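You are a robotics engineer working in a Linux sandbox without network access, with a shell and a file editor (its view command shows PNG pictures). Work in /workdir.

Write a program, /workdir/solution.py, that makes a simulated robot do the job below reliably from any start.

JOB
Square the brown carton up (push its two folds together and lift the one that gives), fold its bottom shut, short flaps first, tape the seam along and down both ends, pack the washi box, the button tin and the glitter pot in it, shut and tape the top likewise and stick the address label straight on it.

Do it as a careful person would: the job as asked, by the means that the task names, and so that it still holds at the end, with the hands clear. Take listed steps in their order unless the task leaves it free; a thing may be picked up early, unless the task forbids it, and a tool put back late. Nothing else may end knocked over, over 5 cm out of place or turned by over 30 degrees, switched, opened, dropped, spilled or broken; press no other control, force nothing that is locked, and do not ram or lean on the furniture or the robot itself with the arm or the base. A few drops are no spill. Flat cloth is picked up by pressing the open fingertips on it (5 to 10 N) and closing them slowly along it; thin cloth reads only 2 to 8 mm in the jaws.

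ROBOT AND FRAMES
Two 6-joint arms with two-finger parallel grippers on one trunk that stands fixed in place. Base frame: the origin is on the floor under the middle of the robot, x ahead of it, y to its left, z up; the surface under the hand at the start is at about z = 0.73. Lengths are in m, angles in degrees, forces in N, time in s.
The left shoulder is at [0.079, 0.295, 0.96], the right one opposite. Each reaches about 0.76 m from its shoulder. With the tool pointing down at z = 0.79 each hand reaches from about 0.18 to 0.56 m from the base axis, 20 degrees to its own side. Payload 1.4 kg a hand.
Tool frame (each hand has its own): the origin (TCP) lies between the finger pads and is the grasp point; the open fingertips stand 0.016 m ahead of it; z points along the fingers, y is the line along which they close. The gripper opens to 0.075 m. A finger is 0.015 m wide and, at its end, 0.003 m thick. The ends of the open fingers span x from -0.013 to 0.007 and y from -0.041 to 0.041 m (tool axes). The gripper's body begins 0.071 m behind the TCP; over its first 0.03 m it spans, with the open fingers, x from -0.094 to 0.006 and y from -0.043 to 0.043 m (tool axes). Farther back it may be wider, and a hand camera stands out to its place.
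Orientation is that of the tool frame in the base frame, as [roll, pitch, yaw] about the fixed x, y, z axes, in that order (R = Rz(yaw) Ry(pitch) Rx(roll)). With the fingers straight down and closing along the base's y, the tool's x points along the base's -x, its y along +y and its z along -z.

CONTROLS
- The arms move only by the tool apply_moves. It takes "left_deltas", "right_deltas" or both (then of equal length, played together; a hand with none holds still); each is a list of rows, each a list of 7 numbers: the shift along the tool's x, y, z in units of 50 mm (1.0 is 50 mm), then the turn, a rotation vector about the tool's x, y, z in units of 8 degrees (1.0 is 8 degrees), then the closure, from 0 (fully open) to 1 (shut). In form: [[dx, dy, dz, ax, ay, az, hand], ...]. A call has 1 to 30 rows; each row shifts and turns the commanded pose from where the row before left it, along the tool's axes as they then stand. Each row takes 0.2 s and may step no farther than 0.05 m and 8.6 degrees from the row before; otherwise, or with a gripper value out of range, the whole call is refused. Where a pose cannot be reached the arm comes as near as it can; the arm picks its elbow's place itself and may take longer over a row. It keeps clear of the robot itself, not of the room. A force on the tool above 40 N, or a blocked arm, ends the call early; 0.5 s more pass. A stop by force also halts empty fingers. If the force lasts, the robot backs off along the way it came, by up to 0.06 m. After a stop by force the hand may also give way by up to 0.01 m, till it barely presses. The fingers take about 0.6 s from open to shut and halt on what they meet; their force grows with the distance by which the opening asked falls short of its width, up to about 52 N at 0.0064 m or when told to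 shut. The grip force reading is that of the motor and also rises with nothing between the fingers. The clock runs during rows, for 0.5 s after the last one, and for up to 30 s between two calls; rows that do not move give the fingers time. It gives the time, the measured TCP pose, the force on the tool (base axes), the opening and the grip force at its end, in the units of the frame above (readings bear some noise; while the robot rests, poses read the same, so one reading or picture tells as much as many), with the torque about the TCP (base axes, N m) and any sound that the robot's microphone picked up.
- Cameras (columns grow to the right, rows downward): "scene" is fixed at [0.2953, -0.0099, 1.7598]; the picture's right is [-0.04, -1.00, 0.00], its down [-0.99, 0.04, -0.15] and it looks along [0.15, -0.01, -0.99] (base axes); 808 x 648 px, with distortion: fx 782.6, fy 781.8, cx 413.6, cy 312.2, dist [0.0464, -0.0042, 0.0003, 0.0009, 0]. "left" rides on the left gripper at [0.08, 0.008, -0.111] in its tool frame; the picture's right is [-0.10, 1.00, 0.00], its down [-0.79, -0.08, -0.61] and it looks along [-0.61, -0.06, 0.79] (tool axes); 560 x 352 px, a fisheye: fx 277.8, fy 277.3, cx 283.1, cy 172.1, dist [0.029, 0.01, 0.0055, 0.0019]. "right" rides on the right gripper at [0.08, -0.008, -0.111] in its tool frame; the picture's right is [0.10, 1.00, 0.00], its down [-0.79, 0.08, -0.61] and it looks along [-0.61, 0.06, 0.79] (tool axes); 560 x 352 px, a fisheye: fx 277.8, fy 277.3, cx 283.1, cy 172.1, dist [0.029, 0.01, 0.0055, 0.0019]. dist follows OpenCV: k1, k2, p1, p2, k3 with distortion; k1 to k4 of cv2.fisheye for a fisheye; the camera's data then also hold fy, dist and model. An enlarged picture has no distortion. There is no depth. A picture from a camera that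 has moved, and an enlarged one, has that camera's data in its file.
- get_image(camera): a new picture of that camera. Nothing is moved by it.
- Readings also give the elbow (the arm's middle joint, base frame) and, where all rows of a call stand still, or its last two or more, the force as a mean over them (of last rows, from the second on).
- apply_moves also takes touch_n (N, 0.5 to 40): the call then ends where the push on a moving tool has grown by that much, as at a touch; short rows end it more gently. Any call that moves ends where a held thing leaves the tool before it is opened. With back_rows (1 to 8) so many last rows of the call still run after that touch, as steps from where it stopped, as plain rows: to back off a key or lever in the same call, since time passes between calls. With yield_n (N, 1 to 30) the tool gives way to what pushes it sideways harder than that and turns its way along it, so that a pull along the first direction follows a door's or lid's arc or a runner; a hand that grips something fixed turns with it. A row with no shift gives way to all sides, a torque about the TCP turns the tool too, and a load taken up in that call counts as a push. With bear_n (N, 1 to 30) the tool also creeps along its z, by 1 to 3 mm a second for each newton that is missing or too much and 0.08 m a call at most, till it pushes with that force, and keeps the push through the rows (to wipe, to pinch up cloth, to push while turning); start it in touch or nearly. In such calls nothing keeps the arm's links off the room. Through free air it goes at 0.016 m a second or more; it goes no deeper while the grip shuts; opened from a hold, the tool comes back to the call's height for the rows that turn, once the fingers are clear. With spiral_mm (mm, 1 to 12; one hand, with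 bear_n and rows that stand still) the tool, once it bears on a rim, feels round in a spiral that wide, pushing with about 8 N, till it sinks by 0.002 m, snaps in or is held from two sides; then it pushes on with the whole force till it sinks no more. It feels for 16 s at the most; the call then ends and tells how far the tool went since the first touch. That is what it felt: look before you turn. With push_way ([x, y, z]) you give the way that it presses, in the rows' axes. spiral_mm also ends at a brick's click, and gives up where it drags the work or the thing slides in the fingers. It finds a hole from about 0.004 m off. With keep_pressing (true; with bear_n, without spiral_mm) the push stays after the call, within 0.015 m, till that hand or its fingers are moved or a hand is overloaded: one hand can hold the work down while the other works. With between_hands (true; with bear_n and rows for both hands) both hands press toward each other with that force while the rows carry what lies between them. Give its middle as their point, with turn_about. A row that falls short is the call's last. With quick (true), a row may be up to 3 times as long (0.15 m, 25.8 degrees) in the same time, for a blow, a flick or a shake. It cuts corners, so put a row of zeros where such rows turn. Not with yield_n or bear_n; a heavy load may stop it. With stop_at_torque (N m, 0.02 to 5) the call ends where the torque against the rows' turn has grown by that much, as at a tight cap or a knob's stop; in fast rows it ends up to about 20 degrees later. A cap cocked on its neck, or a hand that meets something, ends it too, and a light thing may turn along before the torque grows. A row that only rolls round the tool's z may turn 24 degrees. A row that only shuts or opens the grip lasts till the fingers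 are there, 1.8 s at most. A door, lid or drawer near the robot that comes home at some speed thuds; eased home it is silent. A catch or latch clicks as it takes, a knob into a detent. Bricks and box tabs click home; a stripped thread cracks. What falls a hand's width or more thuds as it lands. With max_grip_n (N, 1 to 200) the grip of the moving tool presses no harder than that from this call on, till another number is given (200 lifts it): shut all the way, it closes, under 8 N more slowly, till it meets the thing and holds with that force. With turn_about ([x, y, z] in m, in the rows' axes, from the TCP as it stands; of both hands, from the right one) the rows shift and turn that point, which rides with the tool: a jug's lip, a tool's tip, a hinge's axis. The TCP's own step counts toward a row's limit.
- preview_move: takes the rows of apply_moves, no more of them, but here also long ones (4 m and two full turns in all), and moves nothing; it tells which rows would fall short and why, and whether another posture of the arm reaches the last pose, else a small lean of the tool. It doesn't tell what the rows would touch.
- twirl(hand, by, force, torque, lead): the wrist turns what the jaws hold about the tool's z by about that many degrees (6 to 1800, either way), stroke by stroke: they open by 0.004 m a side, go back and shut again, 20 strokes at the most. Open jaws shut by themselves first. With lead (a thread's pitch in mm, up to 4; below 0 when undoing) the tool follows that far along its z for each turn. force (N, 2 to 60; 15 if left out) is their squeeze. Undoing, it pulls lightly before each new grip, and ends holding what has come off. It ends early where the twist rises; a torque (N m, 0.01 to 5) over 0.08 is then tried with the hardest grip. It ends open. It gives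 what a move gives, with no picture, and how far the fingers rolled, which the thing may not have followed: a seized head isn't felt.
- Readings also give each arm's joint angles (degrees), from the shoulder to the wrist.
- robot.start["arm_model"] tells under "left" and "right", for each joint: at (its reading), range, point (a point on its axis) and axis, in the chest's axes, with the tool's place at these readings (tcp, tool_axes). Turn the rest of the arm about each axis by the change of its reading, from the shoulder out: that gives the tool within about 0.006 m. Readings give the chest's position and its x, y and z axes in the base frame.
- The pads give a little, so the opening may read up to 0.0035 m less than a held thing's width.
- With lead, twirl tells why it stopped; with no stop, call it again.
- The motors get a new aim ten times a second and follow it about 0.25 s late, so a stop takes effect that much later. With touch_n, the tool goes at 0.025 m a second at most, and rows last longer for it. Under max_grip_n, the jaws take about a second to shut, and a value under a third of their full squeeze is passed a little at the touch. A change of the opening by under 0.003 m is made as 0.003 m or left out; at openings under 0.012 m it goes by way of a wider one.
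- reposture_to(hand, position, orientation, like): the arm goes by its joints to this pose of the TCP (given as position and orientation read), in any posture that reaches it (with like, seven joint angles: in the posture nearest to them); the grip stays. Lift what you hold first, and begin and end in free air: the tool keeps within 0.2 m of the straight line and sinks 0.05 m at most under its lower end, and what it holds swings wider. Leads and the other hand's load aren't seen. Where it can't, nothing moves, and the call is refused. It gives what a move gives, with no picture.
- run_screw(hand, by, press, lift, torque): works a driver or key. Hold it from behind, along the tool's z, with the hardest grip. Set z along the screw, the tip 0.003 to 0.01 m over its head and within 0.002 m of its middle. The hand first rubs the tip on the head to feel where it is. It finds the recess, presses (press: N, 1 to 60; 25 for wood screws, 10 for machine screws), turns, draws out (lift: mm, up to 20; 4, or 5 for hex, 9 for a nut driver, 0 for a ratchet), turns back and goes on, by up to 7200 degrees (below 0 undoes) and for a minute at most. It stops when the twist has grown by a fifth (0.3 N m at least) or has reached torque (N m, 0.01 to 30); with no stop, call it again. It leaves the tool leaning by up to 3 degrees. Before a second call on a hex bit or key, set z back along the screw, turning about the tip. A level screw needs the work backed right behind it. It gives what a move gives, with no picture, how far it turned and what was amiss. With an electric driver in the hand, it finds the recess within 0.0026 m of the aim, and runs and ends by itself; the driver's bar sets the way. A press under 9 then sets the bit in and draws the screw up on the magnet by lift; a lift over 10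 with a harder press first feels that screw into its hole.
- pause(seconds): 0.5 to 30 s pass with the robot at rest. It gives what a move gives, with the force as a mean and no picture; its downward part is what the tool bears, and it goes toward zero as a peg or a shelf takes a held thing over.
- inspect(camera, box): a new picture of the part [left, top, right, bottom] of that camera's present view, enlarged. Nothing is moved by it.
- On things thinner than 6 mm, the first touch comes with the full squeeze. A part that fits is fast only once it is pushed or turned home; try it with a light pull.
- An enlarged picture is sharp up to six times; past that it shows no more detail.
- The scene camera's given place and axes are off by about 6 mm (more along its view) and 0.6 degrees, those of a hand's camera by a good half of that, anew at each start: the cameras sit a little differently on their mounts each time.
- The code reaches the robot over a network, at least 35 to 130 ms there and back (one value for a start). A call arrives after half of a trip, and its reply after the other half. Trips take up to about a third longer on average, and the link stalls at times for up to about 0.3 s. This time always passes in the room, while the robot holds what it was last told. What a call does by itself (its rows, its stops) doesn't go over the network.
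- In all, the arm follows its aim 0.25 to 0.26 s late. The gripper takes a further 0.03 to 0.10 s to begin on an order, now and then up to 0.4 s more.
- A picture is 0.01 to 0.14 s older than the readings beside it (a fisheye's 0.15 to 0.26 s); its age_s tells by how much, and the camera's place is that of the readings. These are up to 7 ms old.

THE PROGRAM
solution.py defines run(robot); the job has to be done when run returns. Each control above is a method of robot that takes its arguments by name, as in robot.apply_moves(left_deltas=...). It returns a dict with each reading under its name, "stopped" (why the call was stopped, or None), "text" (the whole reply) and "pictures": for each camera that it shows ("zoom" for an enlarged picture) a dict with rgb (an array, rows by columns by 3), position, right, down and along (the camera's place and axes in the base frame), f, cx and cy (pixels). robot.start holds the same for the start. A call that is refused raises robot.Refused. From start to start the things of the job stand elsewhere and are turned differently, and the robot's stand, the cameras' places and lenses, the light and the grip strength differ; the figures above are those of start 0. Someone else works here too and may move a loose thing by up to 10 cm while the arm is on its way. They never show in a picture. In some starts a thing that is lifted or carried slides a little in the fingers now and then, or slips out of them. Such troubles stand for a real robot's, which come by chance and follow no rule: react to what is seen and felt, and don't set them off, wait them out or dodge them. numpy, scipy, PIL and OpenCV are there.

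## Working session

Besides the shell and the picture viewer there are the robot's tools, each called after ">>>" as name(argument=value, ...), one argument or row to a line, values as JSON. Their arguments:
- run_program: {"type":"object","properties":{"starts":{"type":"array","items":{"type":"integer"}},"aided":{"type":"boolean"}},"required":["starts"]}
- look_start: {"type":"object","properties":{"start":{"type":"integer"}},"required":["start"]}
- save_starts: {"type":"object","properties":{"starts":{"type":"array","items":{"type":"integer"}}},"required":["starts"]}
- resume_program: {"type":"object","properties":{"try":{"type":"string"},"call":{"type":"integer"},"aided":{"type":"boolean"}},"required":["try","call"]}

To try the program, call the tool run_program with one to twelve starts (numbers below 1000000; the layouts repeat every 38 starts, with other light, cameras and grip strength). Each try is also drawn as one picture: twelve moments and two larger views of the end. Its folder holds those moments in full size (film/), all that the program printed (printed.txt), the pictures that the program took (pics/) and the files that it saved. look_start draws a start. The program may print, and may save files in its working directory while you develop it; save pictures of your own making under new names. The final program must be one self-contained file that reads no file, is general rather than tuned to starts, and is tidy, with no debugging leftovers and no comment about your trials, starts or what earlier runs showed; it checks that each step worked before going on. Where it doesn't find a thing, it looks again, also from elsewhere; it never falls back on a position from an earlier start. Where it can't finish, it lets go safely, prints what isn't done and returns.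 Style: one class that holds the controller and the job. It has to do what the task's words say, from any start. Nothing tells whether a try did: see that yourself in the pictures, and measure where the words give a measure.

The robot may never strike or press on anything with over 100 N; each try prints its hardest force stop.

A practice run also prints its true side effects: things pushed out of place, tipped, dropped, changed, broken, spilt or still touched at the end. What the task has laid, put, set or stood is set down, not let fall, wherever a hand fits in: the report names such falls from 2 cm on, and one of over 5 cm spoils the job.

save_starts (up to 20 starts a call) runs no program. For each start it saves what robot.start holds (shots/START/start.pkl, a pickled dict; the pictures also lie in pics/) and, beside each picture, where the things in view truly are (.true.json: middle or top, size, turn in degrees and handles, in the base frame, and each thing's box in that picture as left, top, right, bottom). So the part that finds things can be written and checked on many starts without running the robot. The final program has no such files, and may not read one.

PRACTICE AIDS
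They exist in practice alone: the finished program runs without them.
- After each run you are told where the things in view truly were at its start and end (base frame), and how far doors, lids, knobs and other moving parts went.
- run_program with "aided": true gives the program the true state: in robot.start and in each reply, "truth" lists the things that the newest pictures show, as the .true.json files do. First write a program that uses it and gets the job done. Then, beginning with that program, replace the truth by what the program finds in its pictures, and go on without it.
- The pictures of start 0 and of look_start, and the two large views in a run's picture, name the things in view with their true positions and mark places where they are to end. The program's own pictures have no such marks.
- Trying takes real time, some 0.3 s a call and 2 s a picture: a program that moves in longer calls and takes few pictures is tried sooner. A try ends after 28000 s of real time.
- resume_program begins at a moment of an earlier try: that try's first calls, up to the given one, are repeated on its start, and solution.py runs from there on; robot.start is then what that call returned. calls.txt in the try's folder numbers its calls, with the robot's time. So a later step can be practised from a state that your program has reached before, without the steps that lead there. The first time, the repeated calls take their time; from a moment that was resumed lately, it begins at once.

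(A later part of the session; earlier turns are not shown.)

```bash
cd /workdir; dev/lg 48 | grep -v "plant\|catch_\|park"
```

```text
runs/057_start22
 84 173 fold_long:sw l [303 -77 1025] e [-5 1 -4] [1 1 -1] F [4 -3 3] o 0 m 47 
 84 173 fold_long:sw r [464 -89 1024] e [-2 -3 -3] [-1 -1 1] F [0 -2 2] o 0 m 17 
 wall 88 B [78,72,-2,-3] T [0,0,0,1] [0.435,-0.137,0.901] -89.0 90
 85 174 fold_long:tr l [307 -79 1029] e [-1 -1 0] [0 0 0] F [2 -4 2] o 0 m 48 
 85 174 fold_long:tr r [467 -86 1026] e [1 0 -1] [0 0 -1] F [-5 0 -2] o 0 m 15 
 86 176 fold_long:mo l [310 -77 971] e [0 1 3] [0 0 0] F [0 0 2] o 0 m 59 
 86 176 fold_long:mo r [467 -84 895] e [1 2 8] [1 1 -1] F [-1 0 5] o 0 m 15 
 wall 88 B [100,116,-2,-2] T [0,0,0,3] [0.438,-0.137,0.901] -89.0 90
 87 179 fold_long:mo l [397 -80 954] e [-4 -2 5] [-1 0 0] F [-6 4 2] o 0 m 62 
 wall 92 B [102,115,9,-2] T [0,0,-1,2] [0.465,-0.151,0.901] -102.0 90
 88 181 fold_long:mo r [483 -125 1027] e [7 1 0] [0 -1 -1] F [-3 1 -1] o 0 m 20 
 wall 91 B [78,72,1,-2] T [0,0,-1,2] [0.471,-0.159,0.901] -106.0 90
 89 184 fold_long:sw r [514 -117 1035] e [-5 1 -2] [1 2 -1] F [-5 -1 -2] o 0 m 27 
 90 185 fold_long:mo r [548 -117 959] e [-8 1 -8] [0 2 0] F [8 0 2] o 0 m 39 
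 wall 91 B [78,72,1,-2] T [0,0,-1,2] [0.473,-0.16,0.902] -106.0 91
 91 187 fold_long:mo l [406 -72 896] e [-3 6 -8] [2 0 1] F [0 -1 5] o 0 m 68 
 wall 91 B [78,71,2,-2] T [0,0,-1,2] [0.492,-0.167,0.901] -114.0 90
 92 191 fold_long:mo r [461 -125 893] e [-2 -7 -11] [-2 0 0] F [-6 -1 -1] o 0 m 41 
 wall 92 B [78,71,3,-2] T [0,0,-1,2] [0.492,-0.167,0.901] -114.0 90
 93 pause 8
 94 201 fold_long:mo l [403 -80 1000] e [8 -2 2] [-1 -2 0] F [2 1 -2] o 0 m 52 
 94 201 fold_long:mo r [483 -117 1007] e [2 1 -3] [0 -1 1] F [-1 -1 -2] o 0 m 33 
 wall 91 B [78,71,1,-2] T [0,0,-1,2] [0.492,-0.167,0.901] -114.0 90
 96 get_image scene
 97 207 slide:sw l [554 -14 998] e [-4 4 -3] [1 0 0] F [-9 3 -3] o 0 m 3 
 97 207 slide:sw r [425 -320 998] e [0 -3 -3] [-1 -1 0] F [-5 2 -2] o 0 m 4 
 98 208 slide:mo l [547 -33 873] e [-3 3 3] [0 1 0] F [-6 2 0] o 0 m 11 
 98 208 slide:mo r [429 -299 870] e [-4 -1 0] [0 0 0] F [-2 -1 1] o 0 m 31 
 99 209 slide:tr l [549 -36 865] e [-1 0 -5] [0 0 0] F [9 -3 0] o 0 m 10 
 99 209 slide:tr r [434 -299 869] e [1 -1 -1] [0 0 0] F [-4 2 0] o 0 m 32 
100 210 slide:mo l [537 -64 862] e [2 6 -8] [1 -1 0] F [0 5 -1] o 0 m 12 
100 210 slide:mo r [446 -270 865] e [-3 -7 -5] [-2 0 0] F [-7 -4 1] o 0 m 37 
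 wall 92 B [78,71,1,-2] T [0,0,-1,2] [0.492,-0.168,0.901] -114.0 90
101 215 through:mo l [404 -11 864] e [1 0 -6] [1 0 1] F [4 -3 -1] o 0 m 60 
101 215 through:mo r [482 -290 867] e [5 -1 -3] [-1 0 -1] F [-6 2 1] o 0 m 29 
 wall 88 B [78,71,1,-2] T [0,0,0,2] [0.441,-0.146,0.901] -74.0 90
102 216 slide:mo l [403 3 999] e [5 -5 -2] [0 -2 1] F [0 0 -2] o 0 m 44 
102 216 slide:mo r [490 -309 997] e [7 -1 -4] [-1 -1 -1] F [-6 3 -2] o 0 m 4 
104 get_image scene
```

```bash
cd /workdir && wc -l src/*.py dev/*.py && cat src/10_geo.py src/20_ctl.py
```

```text
  133 src/10_geo.py
  107 src/20_ctl.py
  211 src/40_carton.py
   26 src/50_tape.py
   10 dev/aik.py
   27 dev/cam.py
   31 dev/caps.py
   23 dev/dry.py
   36 dev/dry2.py
   22 dev/geo.py
   72 dev/kin.py
   22 dev/lay.py
   14 dev/lib0.py
  215 dev/lib1.py
   21 dev/mont.py
   79 dev/wrap.py
 1049 total
"""Squares up, closes, packs, tapes and labels a carton with two arms."""
import cv2
import numpy as np
from scipy import ndimage, optimize
from scipy.spatial.transform import Rotation

X, Y, Z = np.eye(3)
DOWN = np.diag([-1.0, 1.0, -1.0])
HANDS = ('left', 'right')
SIDE = {'left': 1, 'right': -1}
OPEN, SHUT = 0.0, 1.0
JOINT_RANGE = np.array([[-148, 173], [-88, 118], [2, 175], [-88, 88], [2, 178], [-118, 118]])
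STIFFNESS = np.array([300, 300, 300, 25, 14, 12])
FINGERTIP = 0.016

TABLE = 0.73
HALF_LENGTH, HALF_WIDTH, WALL, FLAP, CARD = 0.1134, 0.0833, 0.096, 0.08, 0.0035
HEADING = 15
ROLLER, ROLLER_RADIUS = np.array([0.231, -0.034, 0.0]), 0.012
GUN_GRIP, GUN_MIDDLE, GUN_WEIGHT = np.array([0.035, 0.0, -0.007]), np.array([0.11, 0.012, 0.0]), 4.9
GUN_REST = np.array([0.39, -0.65, TABLE + 0.029]), 22


def unit(vector):
    return np.asarray(vector, float) / np.linalg.norm(vector)


def sin(degrees):
    return np.sin(np.radians(degrees))


def cos(degrees):
    return np.cos(np.radians(degrees))


def wrap(degrees, period=360):
    return (degrees + period / 2) % period - period / 2


def turn(axis, degrees):
    x, y, z = unit(axis)
    cross = np.array([[0, -z, y], [z, 0, -x], [-y, x, 0]])
    return np.eye(3) + sin(degrees) * cross + (1 - cos(degrees)) * cross @ cross


def turn_vector(axes):
    return Rotation.from_matrix(axes).as_rotvec(degrees=True)


def axes_from(z, x):
    z = unit(z)
    x = unit(x - z * (x @ z))
    return np.column_stack([x, np.cross(z, x), z])


def tip(point, axes):
    """The tool pose that puts the fingertips at a point."""
    return np.asarray(point, float) - FINGERTIP * axes[:, 2], axes


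def leaning(hand, sideways, forward, yaw=0):
    """Tool axes with the fingers down, tilted toward the other hand and away from the robot."""
    return turn(Z, yaw) @ turn(X, -SIDE[hand] * sideways) @ turn(Y, -forward) @ DOWN


def slanting(hand, slope, forward, yaw):
    """Tool axes with the fingers sloping down toward the other hand, closing level, the camera on top."""
    return turn(Z, yaw) @ turn(Y, -forward) @ turn(X, -SIDE[hand] * (90 - slope)) @ turn(Z, -90 * -SIDE[hand]) @ DOWN


def joints(hand, position, axes):
    """Joint angles for a tool pose, and the arm's stretch (over 1: out of reach)."""
    mirror = -SIDE[hand]
    wrist = position - axes @ [0.044, 0, 0.1664] - [0.06, -0.3 * mirror, 0.96]
    heading = np.degrees(np.arctan2(wrist[1], wrist[0]))
    local = turn(Z, -heading) @ axes
    pitch, yaw = np.arctan2(-local[2, 2], local[0, 2]), np.arcsin(np.clip(local[1, 2], -1, 1))
    out = np.hypot(*wrist[:2]) - 0.02 - 0.074 * np.cos(pitch)
    up = wrist[2] + 0.074 * np.sin(pitch)
    upper, fore, span = 0.264, 0.25224, np.hypot(out, up)
    shoulder = np.arctan2(out, up) - np.arccos(np.clip((upper**2 + span**2 - fore**2) / (2 * upper * span), -1, 1))
    elbow = np.pi + 0.24018 - np.arccos(np.clip((upper**2 + fore**2 - span**2) / (2 * upper * fore), -1, 1))
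    back = np.array([np.sin(pitch), 0, np.cos(pitch)]) @ local
    roll = np.arctan2(back[1], -back[0])
    rest = np.degrees([shoulder, elbow, pitch - shoulder - elbow + np.pi / 2, np.pi / 2 - mirror * yaw, mirror * roll])
    return np.r_[mirror * heading, rest], span / (upper + fore)


def tool_pose(hand, angles):
    """The tool pose for joint angles."""
    mirror = -SIDE[hand]
    heading, shoulder, elbow, bend, yaw, roll = angles
    forearm = shoulder + elbow - 13.761
    arm = turn(Z, mirror * heading)
    link = arm @ turn(Y, shoulder + elbow + bend - 90)
    axes = link @ turn(Z, mirror * (90 - yaw)) @ axes_from(X, -Z) @ turn(Z, mirror * roll)
    wrist = arm @ (0.02 * X + 0.264 * turn(Y, shoulder) @ Z + 0.25224 * turn(Y, forearm) @ Z) + 0.074 * link @ X
    return wrist + [0.06, -0.3 * mirror, 0.96] + axes @ [0.044, 0, 0.1664], axes


def margin(hand, position, axes):
    """How far a pose lies inside the arm's reach, in about degrees."""
    angles, stretch = joints(hand, position, axes)
    return min((angles - JOINT_RANGE[:, 0]).min(), (JOINT_RANGE[:, 1] - angles).min(), (1 - stretch) * 500)


NUDGES = [turn(axis, by) for axis in (X, Y, Z, X + Y, X - Y, X + Z, X - Z, Y + Z, Y - Z) for by in (2, -2)]


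def eased(hand, position, axes, pivot):
    """The pose, tilted about a point of the tool as far as is needed to reach it."""
    point = position + axes @ pivot
    for _ in range(30):
        if margin(hand, point - axes @ pivot, axes) >= 2:
            break
        axes = max((nudge @ axes for nudge in NUDGES), key=lambda a: margin(hand, point - a @ pivot, a))
    return point - axes @ pivot, axes


def pushing(hand, position, axes, forces):
    """The aim at which the soft arm, at this pose, exerts the forces, each given with its point on the tool."""
    angles = joints(hand, position, axes)[0]
    poses = [tool_pose(hand, angles + step) for step in np.vstack([np.zeros(6), np.eye(6)])]
    torque = np.zeros(6)
    for point, force in forces:
        places = np.array([p + a @ point for p, a in poses])
        torque += np.degrees(places[1:] - places[0]) @ force
    if not torque.any():
        return position, axes
    return tool_pose(hand, np.clip(angles + np.degrees(torque / STIFFNESS), *(JOINT_RANGE + [1, -1]).T))


CARRYING_HOLD, TAPING_HOLD = turn(Y, -25) @ DOWN, turn(Y, -20) @ turn(Z, 180) @ DOWN


class Packer:
    """Drives both arms through the job. A step that cannot be finished raises RuntimeError."""

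    def __init__(self, robot):
        self.robot = robot
        self.now = robot.start
        self.aim = {hand: self.pose(hand) for hand in HANDS}
        self.closure = {hand: OPEN for hand in HANDS}
        self.goal = dict(self.aim)
        self.sag = {hand: (np.zeros(3), np.eye(3)) for hand in HANDS}
        self.push = {hand: np.zeros(3) for hand in HANDS}
        self.pivot = {hand: FINGERTIP * Z for hand in HANDS}
        self.load = {hand: (np.zeros(3), np.zeros(3)) for hand in HANDS}

    # Moving

    def pose(self, hand):
        axes = Rotation.from_euler('xyz', self.now[hand + '_orientation'], degrees=True).as_matrix()
        return np.array(self.now[hand + '_position'], float), axes

    def tip_of(self, hand):
        position, axes = self.pose(hand)
        return position + axes @ self.pivot[hand]

    def play(self, poses, **limits):
        """Sends the poses as rows. Returns False where the robot stopped on the way."""
        count = max(map(len, poses.values()))
        for first in range(0, count, 30):
            deltas = {}
            for hand, way in poses.items():
                rows = deltas[hand + '_deltas'] = []
                for position, axes in way[first:first + 30]:
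                    at, facing = self.aim[hand]
                    rows.append([*(facing.T @ (position - at) / 0.05).tolist(),
                                 *(turn_vector(facing.T @ axes) / 8).tolist(), float(self.closure[hand])])
                    self.aim[hand] = position, axes
            self.now = self.robot.apply_moves(**deltas, **limits)
            if self.now['stopped'] or any(' hand out' in key for key in self.now):
                for hand in poses:
                    self.aim[hand] = self.goal[hand] = self.pose(hand)
                return False
        return True

    def move(self, step=0.03, degrees=7, limits=None, **ways):
        """Takes each named hand straight through a pose or a list of poses, in step with the other.

        A pose may carry a third item, the force with which the hand pushes from there on."""
        ways = {hand: way if isinstance(way, list) else [way] for hand, way in ways.items()}
        poses = {hand: [self.aim[hand]] for hand in ways}
        for index in range(max(map(len, ways.values()))):
            legs = {}
            for hand, way in ways.items():
                position, axes, *push = way[min(index, len(way) - 1)]
                self.push[hand] = push[0] if push else self.push[hand]
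                self.goal[hand] = position, axes = eased(hand, position, axes, self.pivot[hand])
                droop, twist = self.sag[hand]
                position, axes = eased(hand, position + droop, twist @ axes, self.pivot[hand])
                position, axes = pushing(hand, position, axes, [(self.pivot[hand], self.push[hand]), self.load[hand]])
                at, facing = poses[hand][-1]
                legs[hand] = at, facing, position - at, turn_vector(facing.T @ axes)
            count = max(1, *(int(np.ceil(max(np.linalg.norm(shift) / step, np.linalg.norm(roll) / degrees) - 1e-6))
                             for _, _, shift, roll in legs.values()))
            for hand, (at, facing, shift, roll) in legs.items():
                poses[hand] += [(at + part * shift, facing @ Rotation.from_rotvec(part * roll, degrees=True).as_matrix())
                                for part in np.arange(1, count + 1) / count]
        return self.play({hand: way[1:] for hand, way in poses.items()}, **(limits or {}))

    def swing(self, **goals):
        """Takes each named hand to a pose by its joints, through free air."""
        ends = {}
        for hand, goal in goals.items():
            self.sag[hand], self.push[hand] = (np.zeros(3), np.eye(3)), np.zeros(3)
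            self.goal[hand] = eased(hand, *goal[:2], self.pivot[hand])
            end = pushing(hand, *self.goal[hand], [self.load[hand]])
            ends[hand] = np.clip(joints(hand, *self.aim[hand])[0], *JOINT_RANGE.T), joints(hand, *end)[0]
        for count in range(1, 200):
            poses = {hand: [self.aim[hand]] + [tool_pose(hand, a + (b - a) * (k + 1) / count) for k in range(count)]
                     for hand, (a, b) in ends.items()}
            if all(np.linalg.norm(p[0] - q[0]) < 0.045 and np.linalg.norm(turn_vector(p[1].T @ q[1])) < 8.3
                   for way in poses.values() for p, q in zip(way, way[1:])):
                break
        return self.play({hand: way[1:] for hand, way in poses.items()})

    def shift(self, step=0.03, **shifts):
        return self.move(step, **{hand: (self.goal[hand][0] + by, self.goal[hand][1]) for hand, by in shifts.items()})

    def lag(self, hand):
        """How far the working point is off its goal."""
        position, axes = self.goal[hand]
        return self.tip_of(hand) - position - axes @ self.pivot[hand]

    def trim(self, *hands):
        """Measures how far the soft arms hang off their goal in free air, and allows for it from here on."""
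        for hand in hands:
            (position, axes), (wanted, facing), (droop, twist) = self.pose(hand), self.goal[hand], self.sag[hand]
            self.sag[hand] = droop + 0.8 * (wanted - position), twist @ Rotation.from_rotvec(
                0.8 * turn_vector(facing @ axes.T), degrees=True).as_matrix()
        return self.move(**{hand: self.goal[hand] for hand in hands})

    def grip(self, force=200, **closures):
        self.closure.update(closures)
        return self.play({hand: [self.aim[hand]] for hand in closures}, max_grip_n=force)

    def wait(self, seconds):
        self.now = self.robot.pause(seconds=seconds)
```

```bash
cd /workdir && cat src/40_carton.py src/50_tape.py dev/wrap.py dev/mk2.sh
```

```text
    # The carton

    def plant(self, hand):
        """Lowers the fingertips in small steps till they lag behind their aim."""
        least = np.inf
        for _ in range(12):
            self.shift(**{hand: -0.004 * Z})
            lag = self.lag(hand)[2]
            if lag - least > 0.004:
                return self.tip_of(hand)[2]
            least = min(least, lag + 0.001)
        raise RuntimeError('the fingertips did not meet the table')

    def catch_fold(self, spot, along):
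        """Pushes the right fingertips from a spot against the fold. False where they pass over it."""
        axes = self.goal['right'][1]
        self.move(right=[tip(spot - 0.01 * along + 0.012 * Z, axes), tip(spot - 0.01 * along, axes)])
        for _ in range(2):
            self.shift(right=0.005 * along)
            self.trim('right')
        reach = (self.tip_of('left') - self.tip_of('right')) @ along - 2 * (HALF_LENGTH + HALF_WIDTH) + 0.035
        self.shift(0.005, right=reach * along)
        return self.lag('right') @ along < -0.01

    def raise_fold(self, along):
        """Presses the folds together and lifts the right one. False where the carton stays flat."""
        start = {hand: self.tip_of(hand) * [1, 1, 0] + (self.tip_of(hand) - self.lag(hand)) * Z for hand in HANDS}
        stages = ((2, 12), (3, 20), (8, 20), (14, 14), (22, 9), (32, 6), (45, 4))
        left = [(*tip(start['left'], self.goal['left'][1]), -0.85 * force * along) for _, force in stages]
        right = [(*tip(start['right'] + 0.16 * ((1 - cos(angle)) * along + (sin(angle) - sin(2)) * Z),
                       self.goal['right'][1]), force * along) for angle, force in stages]
        self.move(0.008, 3, left=left, right=right)
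        if np.linalg.norm(self.tip_of('left') - self.tip_of('right')) < np.linalg.norm(start['left'] - start['right']) - 0.02:
            return True
        self.move(0.012, left=(*left[0][:2], 0 * Z), right=[(*pose[:2], 0 * Z) for pose in right[::-2]])
        return False

    def slide_flat(self, middle, yaw):
        """Draws the flat carton to the work place under two fingertips. middle is that of its lower long wall."""
        def station(middle, yaw, up):
            return {hand: tip(middle + turn(Z, yaw) @ [-0.03, along, 0] + up * Z, leaning(hand, 12, 18))
                    for hand, along in (('left', 0.04), ('right', -0.19))}

        self.closure.update(left=SHUT, right=SHUT)
        self.swing(**station(middle, yaw, 0.16))
        self.move(**station(middle, yaw, 0.035))
        self.trim(*HANDS)
        self.move(**station(middle, yaw, 0.022))
        for hand in HANDS:
            self.plant(hand)
        depth = {hand: self.tip_of(hand)[2] - self.lag(hand)[2] - TABLE for hand in HANDS}
        self.move(0.012, **{hand: [station(middle + (self.place - middle) * part, yaw * (1 - part), depth[hand])[hand]
                                   for part in (0.33, 0.67, 1)] for hand in HANDS})
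        self.shift(0.012, **{hand: -self.lag(hand) * [1, 1, 0] for hand in HANDS})
        self.shift(left=0.12 * Z, right=0.12 * Z)

    def square_up(self, middle, yaw):
        """Opens the flat carton into a tube and bends it past square, so that it springs back to nearly square."""
        along = turn(Z, yaw) @ Y
        axes = {'left': leaning('left', 32, 8, yaw), 'right': leaning('right', 20, 0, yaw)}
        spot = {'left': middle + 0.126 * along, 'right': middle - 0.287 * along}
        self.closure.update(left=SHUT, right=SHUT)
        self.swing(**{hand: tip(spot[hand] + 0.16 * Z, axes[hand]) for hand in HANDS})
        self.move(**{hand: tip(spot[hand] + 0.028 * Z, axes[hand]) for hand in HANDS})
        self.trim(*HANDS)
        self.shift(left=-0.014 * Z, right=-0.014 * Z)
        self.plant('left')
        spot['right'][2] = self.plant('right') + 0.012
        for _ in range(7):
            if not self.catch_fold(spot['right'], along):
                spot['right'][2] -= 0.002
            elif self.raise_fold(along):
                break
            else:
                spot['right'][2] += 0.0025
        else:
            raise RuntimeError('the carton did not open')

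        def wall(angle):
            return 0.16 * (sin(angle) * Z - cos(angle) * along)

        def corner(angle, squeeze, press):
            return (*tip(hinge + wall(angle), leaning('right', np.interp(angle, [45, 85], [20, 32]), 5, yaw)),
                    squeeze * along - press * unit(wall(angle)))

        hinge = self.goal['right'][0] + FINGERTIP * self.goal['right'][1][:, 2] - wall(45)
        self.move(0.012, right=[corner(58, 4, 0), corner(72, 3, 1), corner(85, 1, 4), corner(95, 0, 5)])
        self.move(left=(self.goal['left'][0] + 0.025 * (along + Z), self.goal['left'][1], 0 * Z))
        self.shift(left=0.09 * along + 0.2 * Z)
        self.move(0.012, right=[corner(angle, 0, 5) for angle in (105, 115, 125, 135)])
        self.wait(15)
        self.move(0.015, right=[corner(angle, 0, 4) for angle in (120, 105, 92)])
        position, axes, _ = corner(88, 0, 0)
        self.move(right=(position + 0.05 * Z, axes, 0 * Z))

    def stand_up(self, crease, yaw):
        """Takes the lying tube by its upper flap, hinged at crease, and rears it onto its far end."""
        def held(crease, pitch, yaw=0):
            axes = axes_from(turn(Z, yaw) @ turn(Y, pitch) @ X, -turn(Z, yaw) @ Y)
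            return crease - 0.05 * axes[:, 2], axes

        def reared(angle):
            return self.place - HALF_WIDTH * X + turn(Y, angle) @ [-FLAP - WALL - 0.004, 0, 0.16]

        ahead, axes = turn(Z, yaw) @ X, held(crease, 28, yaw)[1]
        mouth = crease - 0.047 * ahead + 0.01 * Z
        self.closure['right'] = OPEN
        self.swing(right=(mouth - 0.07 * ahead + 0.1 * Z, axes))
        self.move(right=(mouth - 0.07 * ahead + 0.005 * Z, axes))
        self.trim('right')
        self.move(0.012, right=(mouth, axes))
        self.grip(20, right=SHUT)
        self.move(0.015, right=[held(crease + 0.05 * Z - 0.03 * ahead, 42, yaw)] + [
            held(reared(angle), pitch) for angle, pitch in ((30, 55), (45, 68), (60, 80), (75, 82), (90, 82))])
        held_on = self.now['right_opening'] > 0.0015
        self.grip(right=0.5)
        self.shift(right=-0.065 * self.goal['right'][1][:, 2])
        return held_on

    def clasp(self, axle, yaw, inset, pitch=None):
        """Poses of both hands at the short walls. With a pitch, the right hand can roll the carton."""
        frame = turn(Z, yaw)
        along, right = frame @ Y, leaning('right', 40, 10)
        if pitch is not None:
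            ahead = frame @ turn(Y, pitch) @ X
            right = axes_from(cos(40) * along + sin(40) * ahead, along - ahead)
        reach = (HALF_LENGTH - inset) * along
        return {'left': tip(axle + reach, leaning('left', 40, 10)), 'right': tip(axle - reach, right)}

    def through(self, stations, step=0.02):
        return self.move(step, **{hand: [station[hand] for station in stations] for hand in HANDS})

    def roll_over(self, axle, yaw, height, heading):
        """Takes the carton between the hands and sets it down a quarter turn on, its near side up."""
        landing = self.place + height * Z
        self.closure.update(left=SHUT, right=0.25)
        self.swing(**self.clasp(axle + 0.12 * Z, yaw, -0.06, 25))
        self.move(**self.clasp(axle, yaw, -0.04, 12))
        self.trim(*HANDS)
        self.move(0.012, **self.clasp(axle, yaw, 0.022, 12))
        top = (axle + landing) / 2 * [1, 1, 0] + (TABLE + 0.165) * Z
        self.through([self.clasp(axle * [1, 1, 0] + (top[2] - 0.02) * Z, yaw, 0.022, 20),
                      self.clasp(top, (yaw + heading) / 2, 0.022, 55),
                      self.clasp(landing * [1, 1, 0] + (top[2] - 0.01) * Z, heading, 0.022, 95),
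                      self.clasp(landing, heading, 0.022, 102)])
        self.move(0.012, **self.clasp(landing, heading, -0.035, 102))
        self.move(**self.clasp(landing * [1, 1, 0] + 0.97 * Z, heading, -0.06, 70))

    def slide(self, height):
        """Takes the standing carton between the fingertips and turns it to the heading for taping."""
        middle, place = self.rim * [1, 1, 0] + height * Z, self.place * [1, 1, 0] + height * Z
        self.closure.update(left=SHUT, right=SHUT)
        self.swing(**self.clasp(self.rim + 0.09 * Z, self.yaw, -0.05))
        self.move(**self.clasp(middle, self.yaw, -0.03))
        self.trim(*HANDS)
        self.move(0.012, **self.clasp(middle, self.yaw, 0.008))
        self.through([self.clasp((middle + place) / 2, (self.yaw + HEADING) / 2, 0.008), self.clasp(place, HEADING, 0.008),
                      self.clasp(place, HEADING, -0.03)], 0.01)
        self.move(**self.clasp(place * [1, 1, 0] + (self.rim[2] + 0.09) * Z, HEADING, -0.05))

    def at(self, across, along, up):
        """A point given from the middle of the carton's rim."""
        return self.rim + turn(Z, self.yaw) @ [across, along, up]

    def spread_long_flaps(self):
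        """Bends the long flaps a little outward, so that the short ones pass between them."""
        def station(across, up):
            return {'left': tip(self.at(-across, 0.03, up), leaning('left', 38, 0, self.yaw)),
                    'right': tip(self.at(across, 0.03, up), leaning('right', 30, 25, self.yaw))}

        self.closure.update(left=SHUT, right=SHUT)
        self.swing(left=tip(self.at(-0.055, 0.11, 0.12), leaning('left', 38, 0)),
                   right=tip(self.at(0.04, -0.08, 0.12), leaning('right', 30, 25)))
        self.through([station(0.05, 0.11), station(0.05, 0.06)])
        self.through([station(0.112, 0.06), station(0.05, 0.06), station(0.05, 0.11)], 0.012)

    def fold_short_flaps(self):
        def station(angle, radius=0.06):
            return {hand: tip(self.at(0, SIDE[hand] * (0.111 - radius * sin(angle)), radius * cos(angle)),
                              leaning(hand, 28, 15)) for hand in HANDS}

        self.closure.update(left=SHUT, right=SHUT)
        self.swing(**station(-30, 0.11))
        self.move(**station(-35))
        self.trim(*HANDS)
        self.through([station(angle) for angle in range(-20, 131, 15)], 0.012)
        self.wait(5)
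        self.through([station(angle) for angle in (100, 70, 40)] + [station(20, 0.12)])

    def fold_long_flaps(self):
        """The right hand holds the short flaps down till the near flap covers them, then fetches the far one."""
        def near(angle, radius=0.064):
            return tip(self.at(radius * sin(angle) - 0.083, 0.06, radius * cos(angle)), leaning('left', 32, 25, self.yaw))

        def far(angle, radius=0.06):
            lean = np.interp(angle, [0, 90], [24, 10])
            return tip(self.at(0.083 - radius * sin(angle), 0.02, radius * cos(angle)), leaning('right', 30, lean))

        bar = slanting('right', 48, 8, self.yaw)
        self.swing(left=near(-20, 0.13), right=tip(self.at(0.03, 0.052, 0.12), bar))
        self.trim(*HANDS)
        self.move(0.015, left=near(-35, 0.075), right=tip(self.at(0.03, 0.052, -0.02), bar))
        self.move(0.01, left=[near(angle) for angle in (-10, 10, 30, 48)])
        self.move(right=tip(self.at(0.04, 0.012, 0.12), bar))
        self.swing(right=far(0, 0.13))
        self.move(right=[far(-18, 0.12), far(-32, 0.07)])
        self.move(0.01, left=[near(65), near(80, 0.06), (*near(93, 0.056), -8 * Z)])
        self.move(0.012, right=[far(angle) for angle in (-10, 10, 30, 50, 70)] + [(*far(93, 0.056), -8 * Z)])
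        self.wait(8)
        self.move(left=(*near(25, 0.1), 0 * Z), right=(*far(20, 0.11), 0 * Z))

    # The tape gun

    def take_gun(self, handle, yaw, hold):
        """Lifts the gun by its handle. hold gives the tool's axes in those of the gun."""
        position, axes = handle + turn(Z, yaw) @ GUN_GRIP, turn(Z, yaw) @ hold
        self.closure['right'] = OPEN
        self.swing(right=(position + 0.13 * Z, axes))
        self.move(right=(position + 0.055 * Z, axes))
        self.trim('right')
        self.move(0.015, right=(position, axes))
        self.grip(right=SHUT)
        self.load['right'] = hold.T @ (GUN_MIDDLE - GUN_GRIP), GUN_WEIGHT * Z
        self.move(0.015, right=(position + 0.075 * Z, axes))

    def lay_gun(self, handle, yaw, hold):
        position, axes = handle + turn(Z, yaw) @ GUN_GRIP, turn(Z, yaw) @ hold
        self.pivot['right'] = FINGERTIP * Z
        self.swing(right=(position + 0.075 * Z, axes))
        self.move(0.015, right=(position + 0.035 * Z, axes))
        self.trim('right')
        self.move(0.008, right=(position + 0.005 * Z, axes))
        self.load['right'] = 0 * Z, 0 * Z
        self.move(0.004, 2, right=(position, axes))
        self.grip(right=OPEN)
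        self.shift(right=0.12 * Z)

# ---------------------------------------------------------------- dev
import pickle, glob, copy
np.set_printoptions(precision=3,suppress=True,linewidth=220)
class Proxy:
    def __init__(s,robot,dev): s._r=robot;s._d=dev;s.start=robot.start;s.Refused=robot.Refused
    def __getattr__(s,k):
        f=getattr(s._r,k)
        def call(**kw):
            r=f(**kw);s._d.n+=1;s._d.after(k,kw,r);s._d.save();return r
        return call
SKIP={'robot','now','f','sf','n','start'}
class Dev(Packer):
    aided=True
    def __init__(s,robot,run=None,call=0,old=False):
        s.n=call;s.f=open('log.txt','w');s.sf=open('state.pkl','wb');s.truth={};s.watch=True
        for t in robot.start.get('truth',[]): s.truth[t['name']]=t
        Packer.__init__(s,Proxy(robot,s))
        if run:
            f=open(glob.glob(f'/workdir/runs/{run:03d}_*/state.pkl')[0],'rb');now=s.truth
            if old:
                st=pickle.load(f)[call];s.aim=st['cmd'];s.closure=st['g'];s.sag=st['bias'];s.goal=dict(s.aim);s.truth={t['name']:t for t in st['truth']}
            else:
                try:
                    while True:
                        n,d,r=pickle.load(f)
                        if n==call: s.__dict__.update(d);st=r
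                except EOFError: pass
            s.truth.update(now if type(robot).__name__!='Fake' else {})
            if type(robot).__name__=='Fake': robot.set(s.aim);s.now=dict(robot.r)
    def save(s):
        pickle.dump((s.n,{k:v for k,v in s.__dict__.items() if k not in SKIP and not k.startswith('_')},{k:v for k,v in s.now.items() if k not in('pictures','text','truth','arm_model')}),s.sf);s.sf.flush()
    def log(s,*a): print(*a,file=s.f,flush=True)
    def after(s,name,kw,r):
        for t in r.get('truth',[]): s.truth[t['name']]=t
        if name!='apply_moves': return s.log(f'{s.n:3d} {name}',*[v for v in kw.values()])
        import sys
        f=sys._getframe(2)
        while f.f_code.co_name in('play','move','swing','shift','grip','trim'): last=f.f_code.co_name;f=f.f_back
        s.now=r
        for h in HANDS:
            if h+'_deltas' not in kw: continue
            p,R=s.pose(h);t=p+R@s.pivot[h];a=s.goal[h]
            s.log(f"{s.n:3d} {r['clock']:.0f} {f.f_code.co_name[:9]}:{last[:2]} {h[0]}",np.round(t*1000).astype(int),'e',np.round((t-a[0]-a[1]@s.pivot[h])*1000).astype(int),np.round(turn_vector(R@a[1].T)).astype(int),'F',np.round(r[h+'_contact_force']).astype(int),'o',round(r[h+'_opening']*1000),'m',round(margin(h,*s.aim[h])),r['stopped'] or '',*[f'{k[:22]}:{str(v)[:60]}' for k,v in r.items() if k not in('stopped','text','clock','truth','pictures','arm_model') and not k.startswith(('left_','right_','chest')) and 'allow' not in k])
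        if s.watch and 'truth' in r: s.angles()
    def angles(s):
        T=s.truth;n=lambda k:round(T.get('brown carton '+k,{}).get('now',-999));t=T.get('brown carton',{})
        line=' '.join(map(str,['      wall',n('left wall'),'B',[n(k+' bottom flap') for k in('left','right','front','back')],'T',[n(k+' top flap') for k in('left','right','front','back')],T.get('brown carton inside',{}).get('top'),t.get('yaw'),t.get('tilt')])).replace(', ',',')
        if line!=getattr(s,'_line',''): s.log(line);s._line=line
    def pic(s,cam='scene'): return s.robot.get_image(camera=cam)['pictures'][cam]
    def zoom_at(s,p,size,start=22):
        c=pickle.load(open(f'/workdir/shots/{start}/start.pkl','rb'))['pictures']['scene'];d=np.array(p)-c['position'];z=d@c['along'];u=c['cx']+c['f']*(d@c['right'])/z;v=c['cy']+c['f']*(d@c['down'])/z;w=c['f']*size/z/2
        return s.robot.inspect(camera='scene',box=[int(v) for v in(max(0,u-w),max(0,v-w*.8),min(808,u+w),min(648,v+w*.8))])
    def true_box(s):
        T=s.truth;t=T['brown carton inside'];return np.array([*t['top'][:2],TABLE]),wrap(t['yaw']+90,180)
    def park(s):
        s.swing(left=tip([0.33,0.33,1.0],leaning('left',10,20)),right=tip([0.33,-0.5,1.0],leaning('right',10,20)))
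    def tube(s,park=True):
        if park: s.park()
        s.pic()
        if type(s.robot._r).__name__=='Fake': return s.place+0.08*Z,0
        T=s.truth;l,r=[np.array(T[f'brown carton {k} wall']['centre']) for k in('left','right')]
        if l[1]<r[1]: l,r=r,l
        s.log('      tube',(l+r)/2,T['brown carton left wall']['axis'],T['brown carton'],l,r)
        return (l+r)/2,wrap(T['brown carton']['yaw']+90,180)
    def find_rim(s,z,park=True):
        if park: s.park()
        s.pic()
        if type(s.robot._r).__name__=='Fake': s.rim,s.yaw=s.place*[1,1,0]+z*Z,15;return
        t=s.truth['brown carton inside'];s.rim=np.array([*t['top'][:2],z]);s.yaw=wrap(t['yaw']+90,180)
    def flat(s):
        s.park();s.pic();t=s.truth['brown carton'];s.log('      flat',t['centre'],t['yaw']);return np.array([*t['centre'][:2],TABLE]),t['yaw']+90
    def gun(s):
        t=s.truth.get('red tape gun',{'handles':[[0.456,-0.455,0.759]],'yaw':-21});s.log('      gun',t);return np.array(t['handles'][0]),t['yaw']
    def crease(s):
        s.park();s.pic()
        if type(s.robot._r).__name__=='Fake': return s.place+[-0.048,-0.05,0.155],0
        t=s.truth['brown carton back wall'];yaw=s.truth['brown carton']['yaw']+90
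        return np.array(t['centre'])-0.048*turn(Z,yaw)@X,yaw
#!/bin/bash
cd /workdir; cat src/[1-8]*.py dev/wrap.py - > solution.py; python3 dev/dry2.py
```

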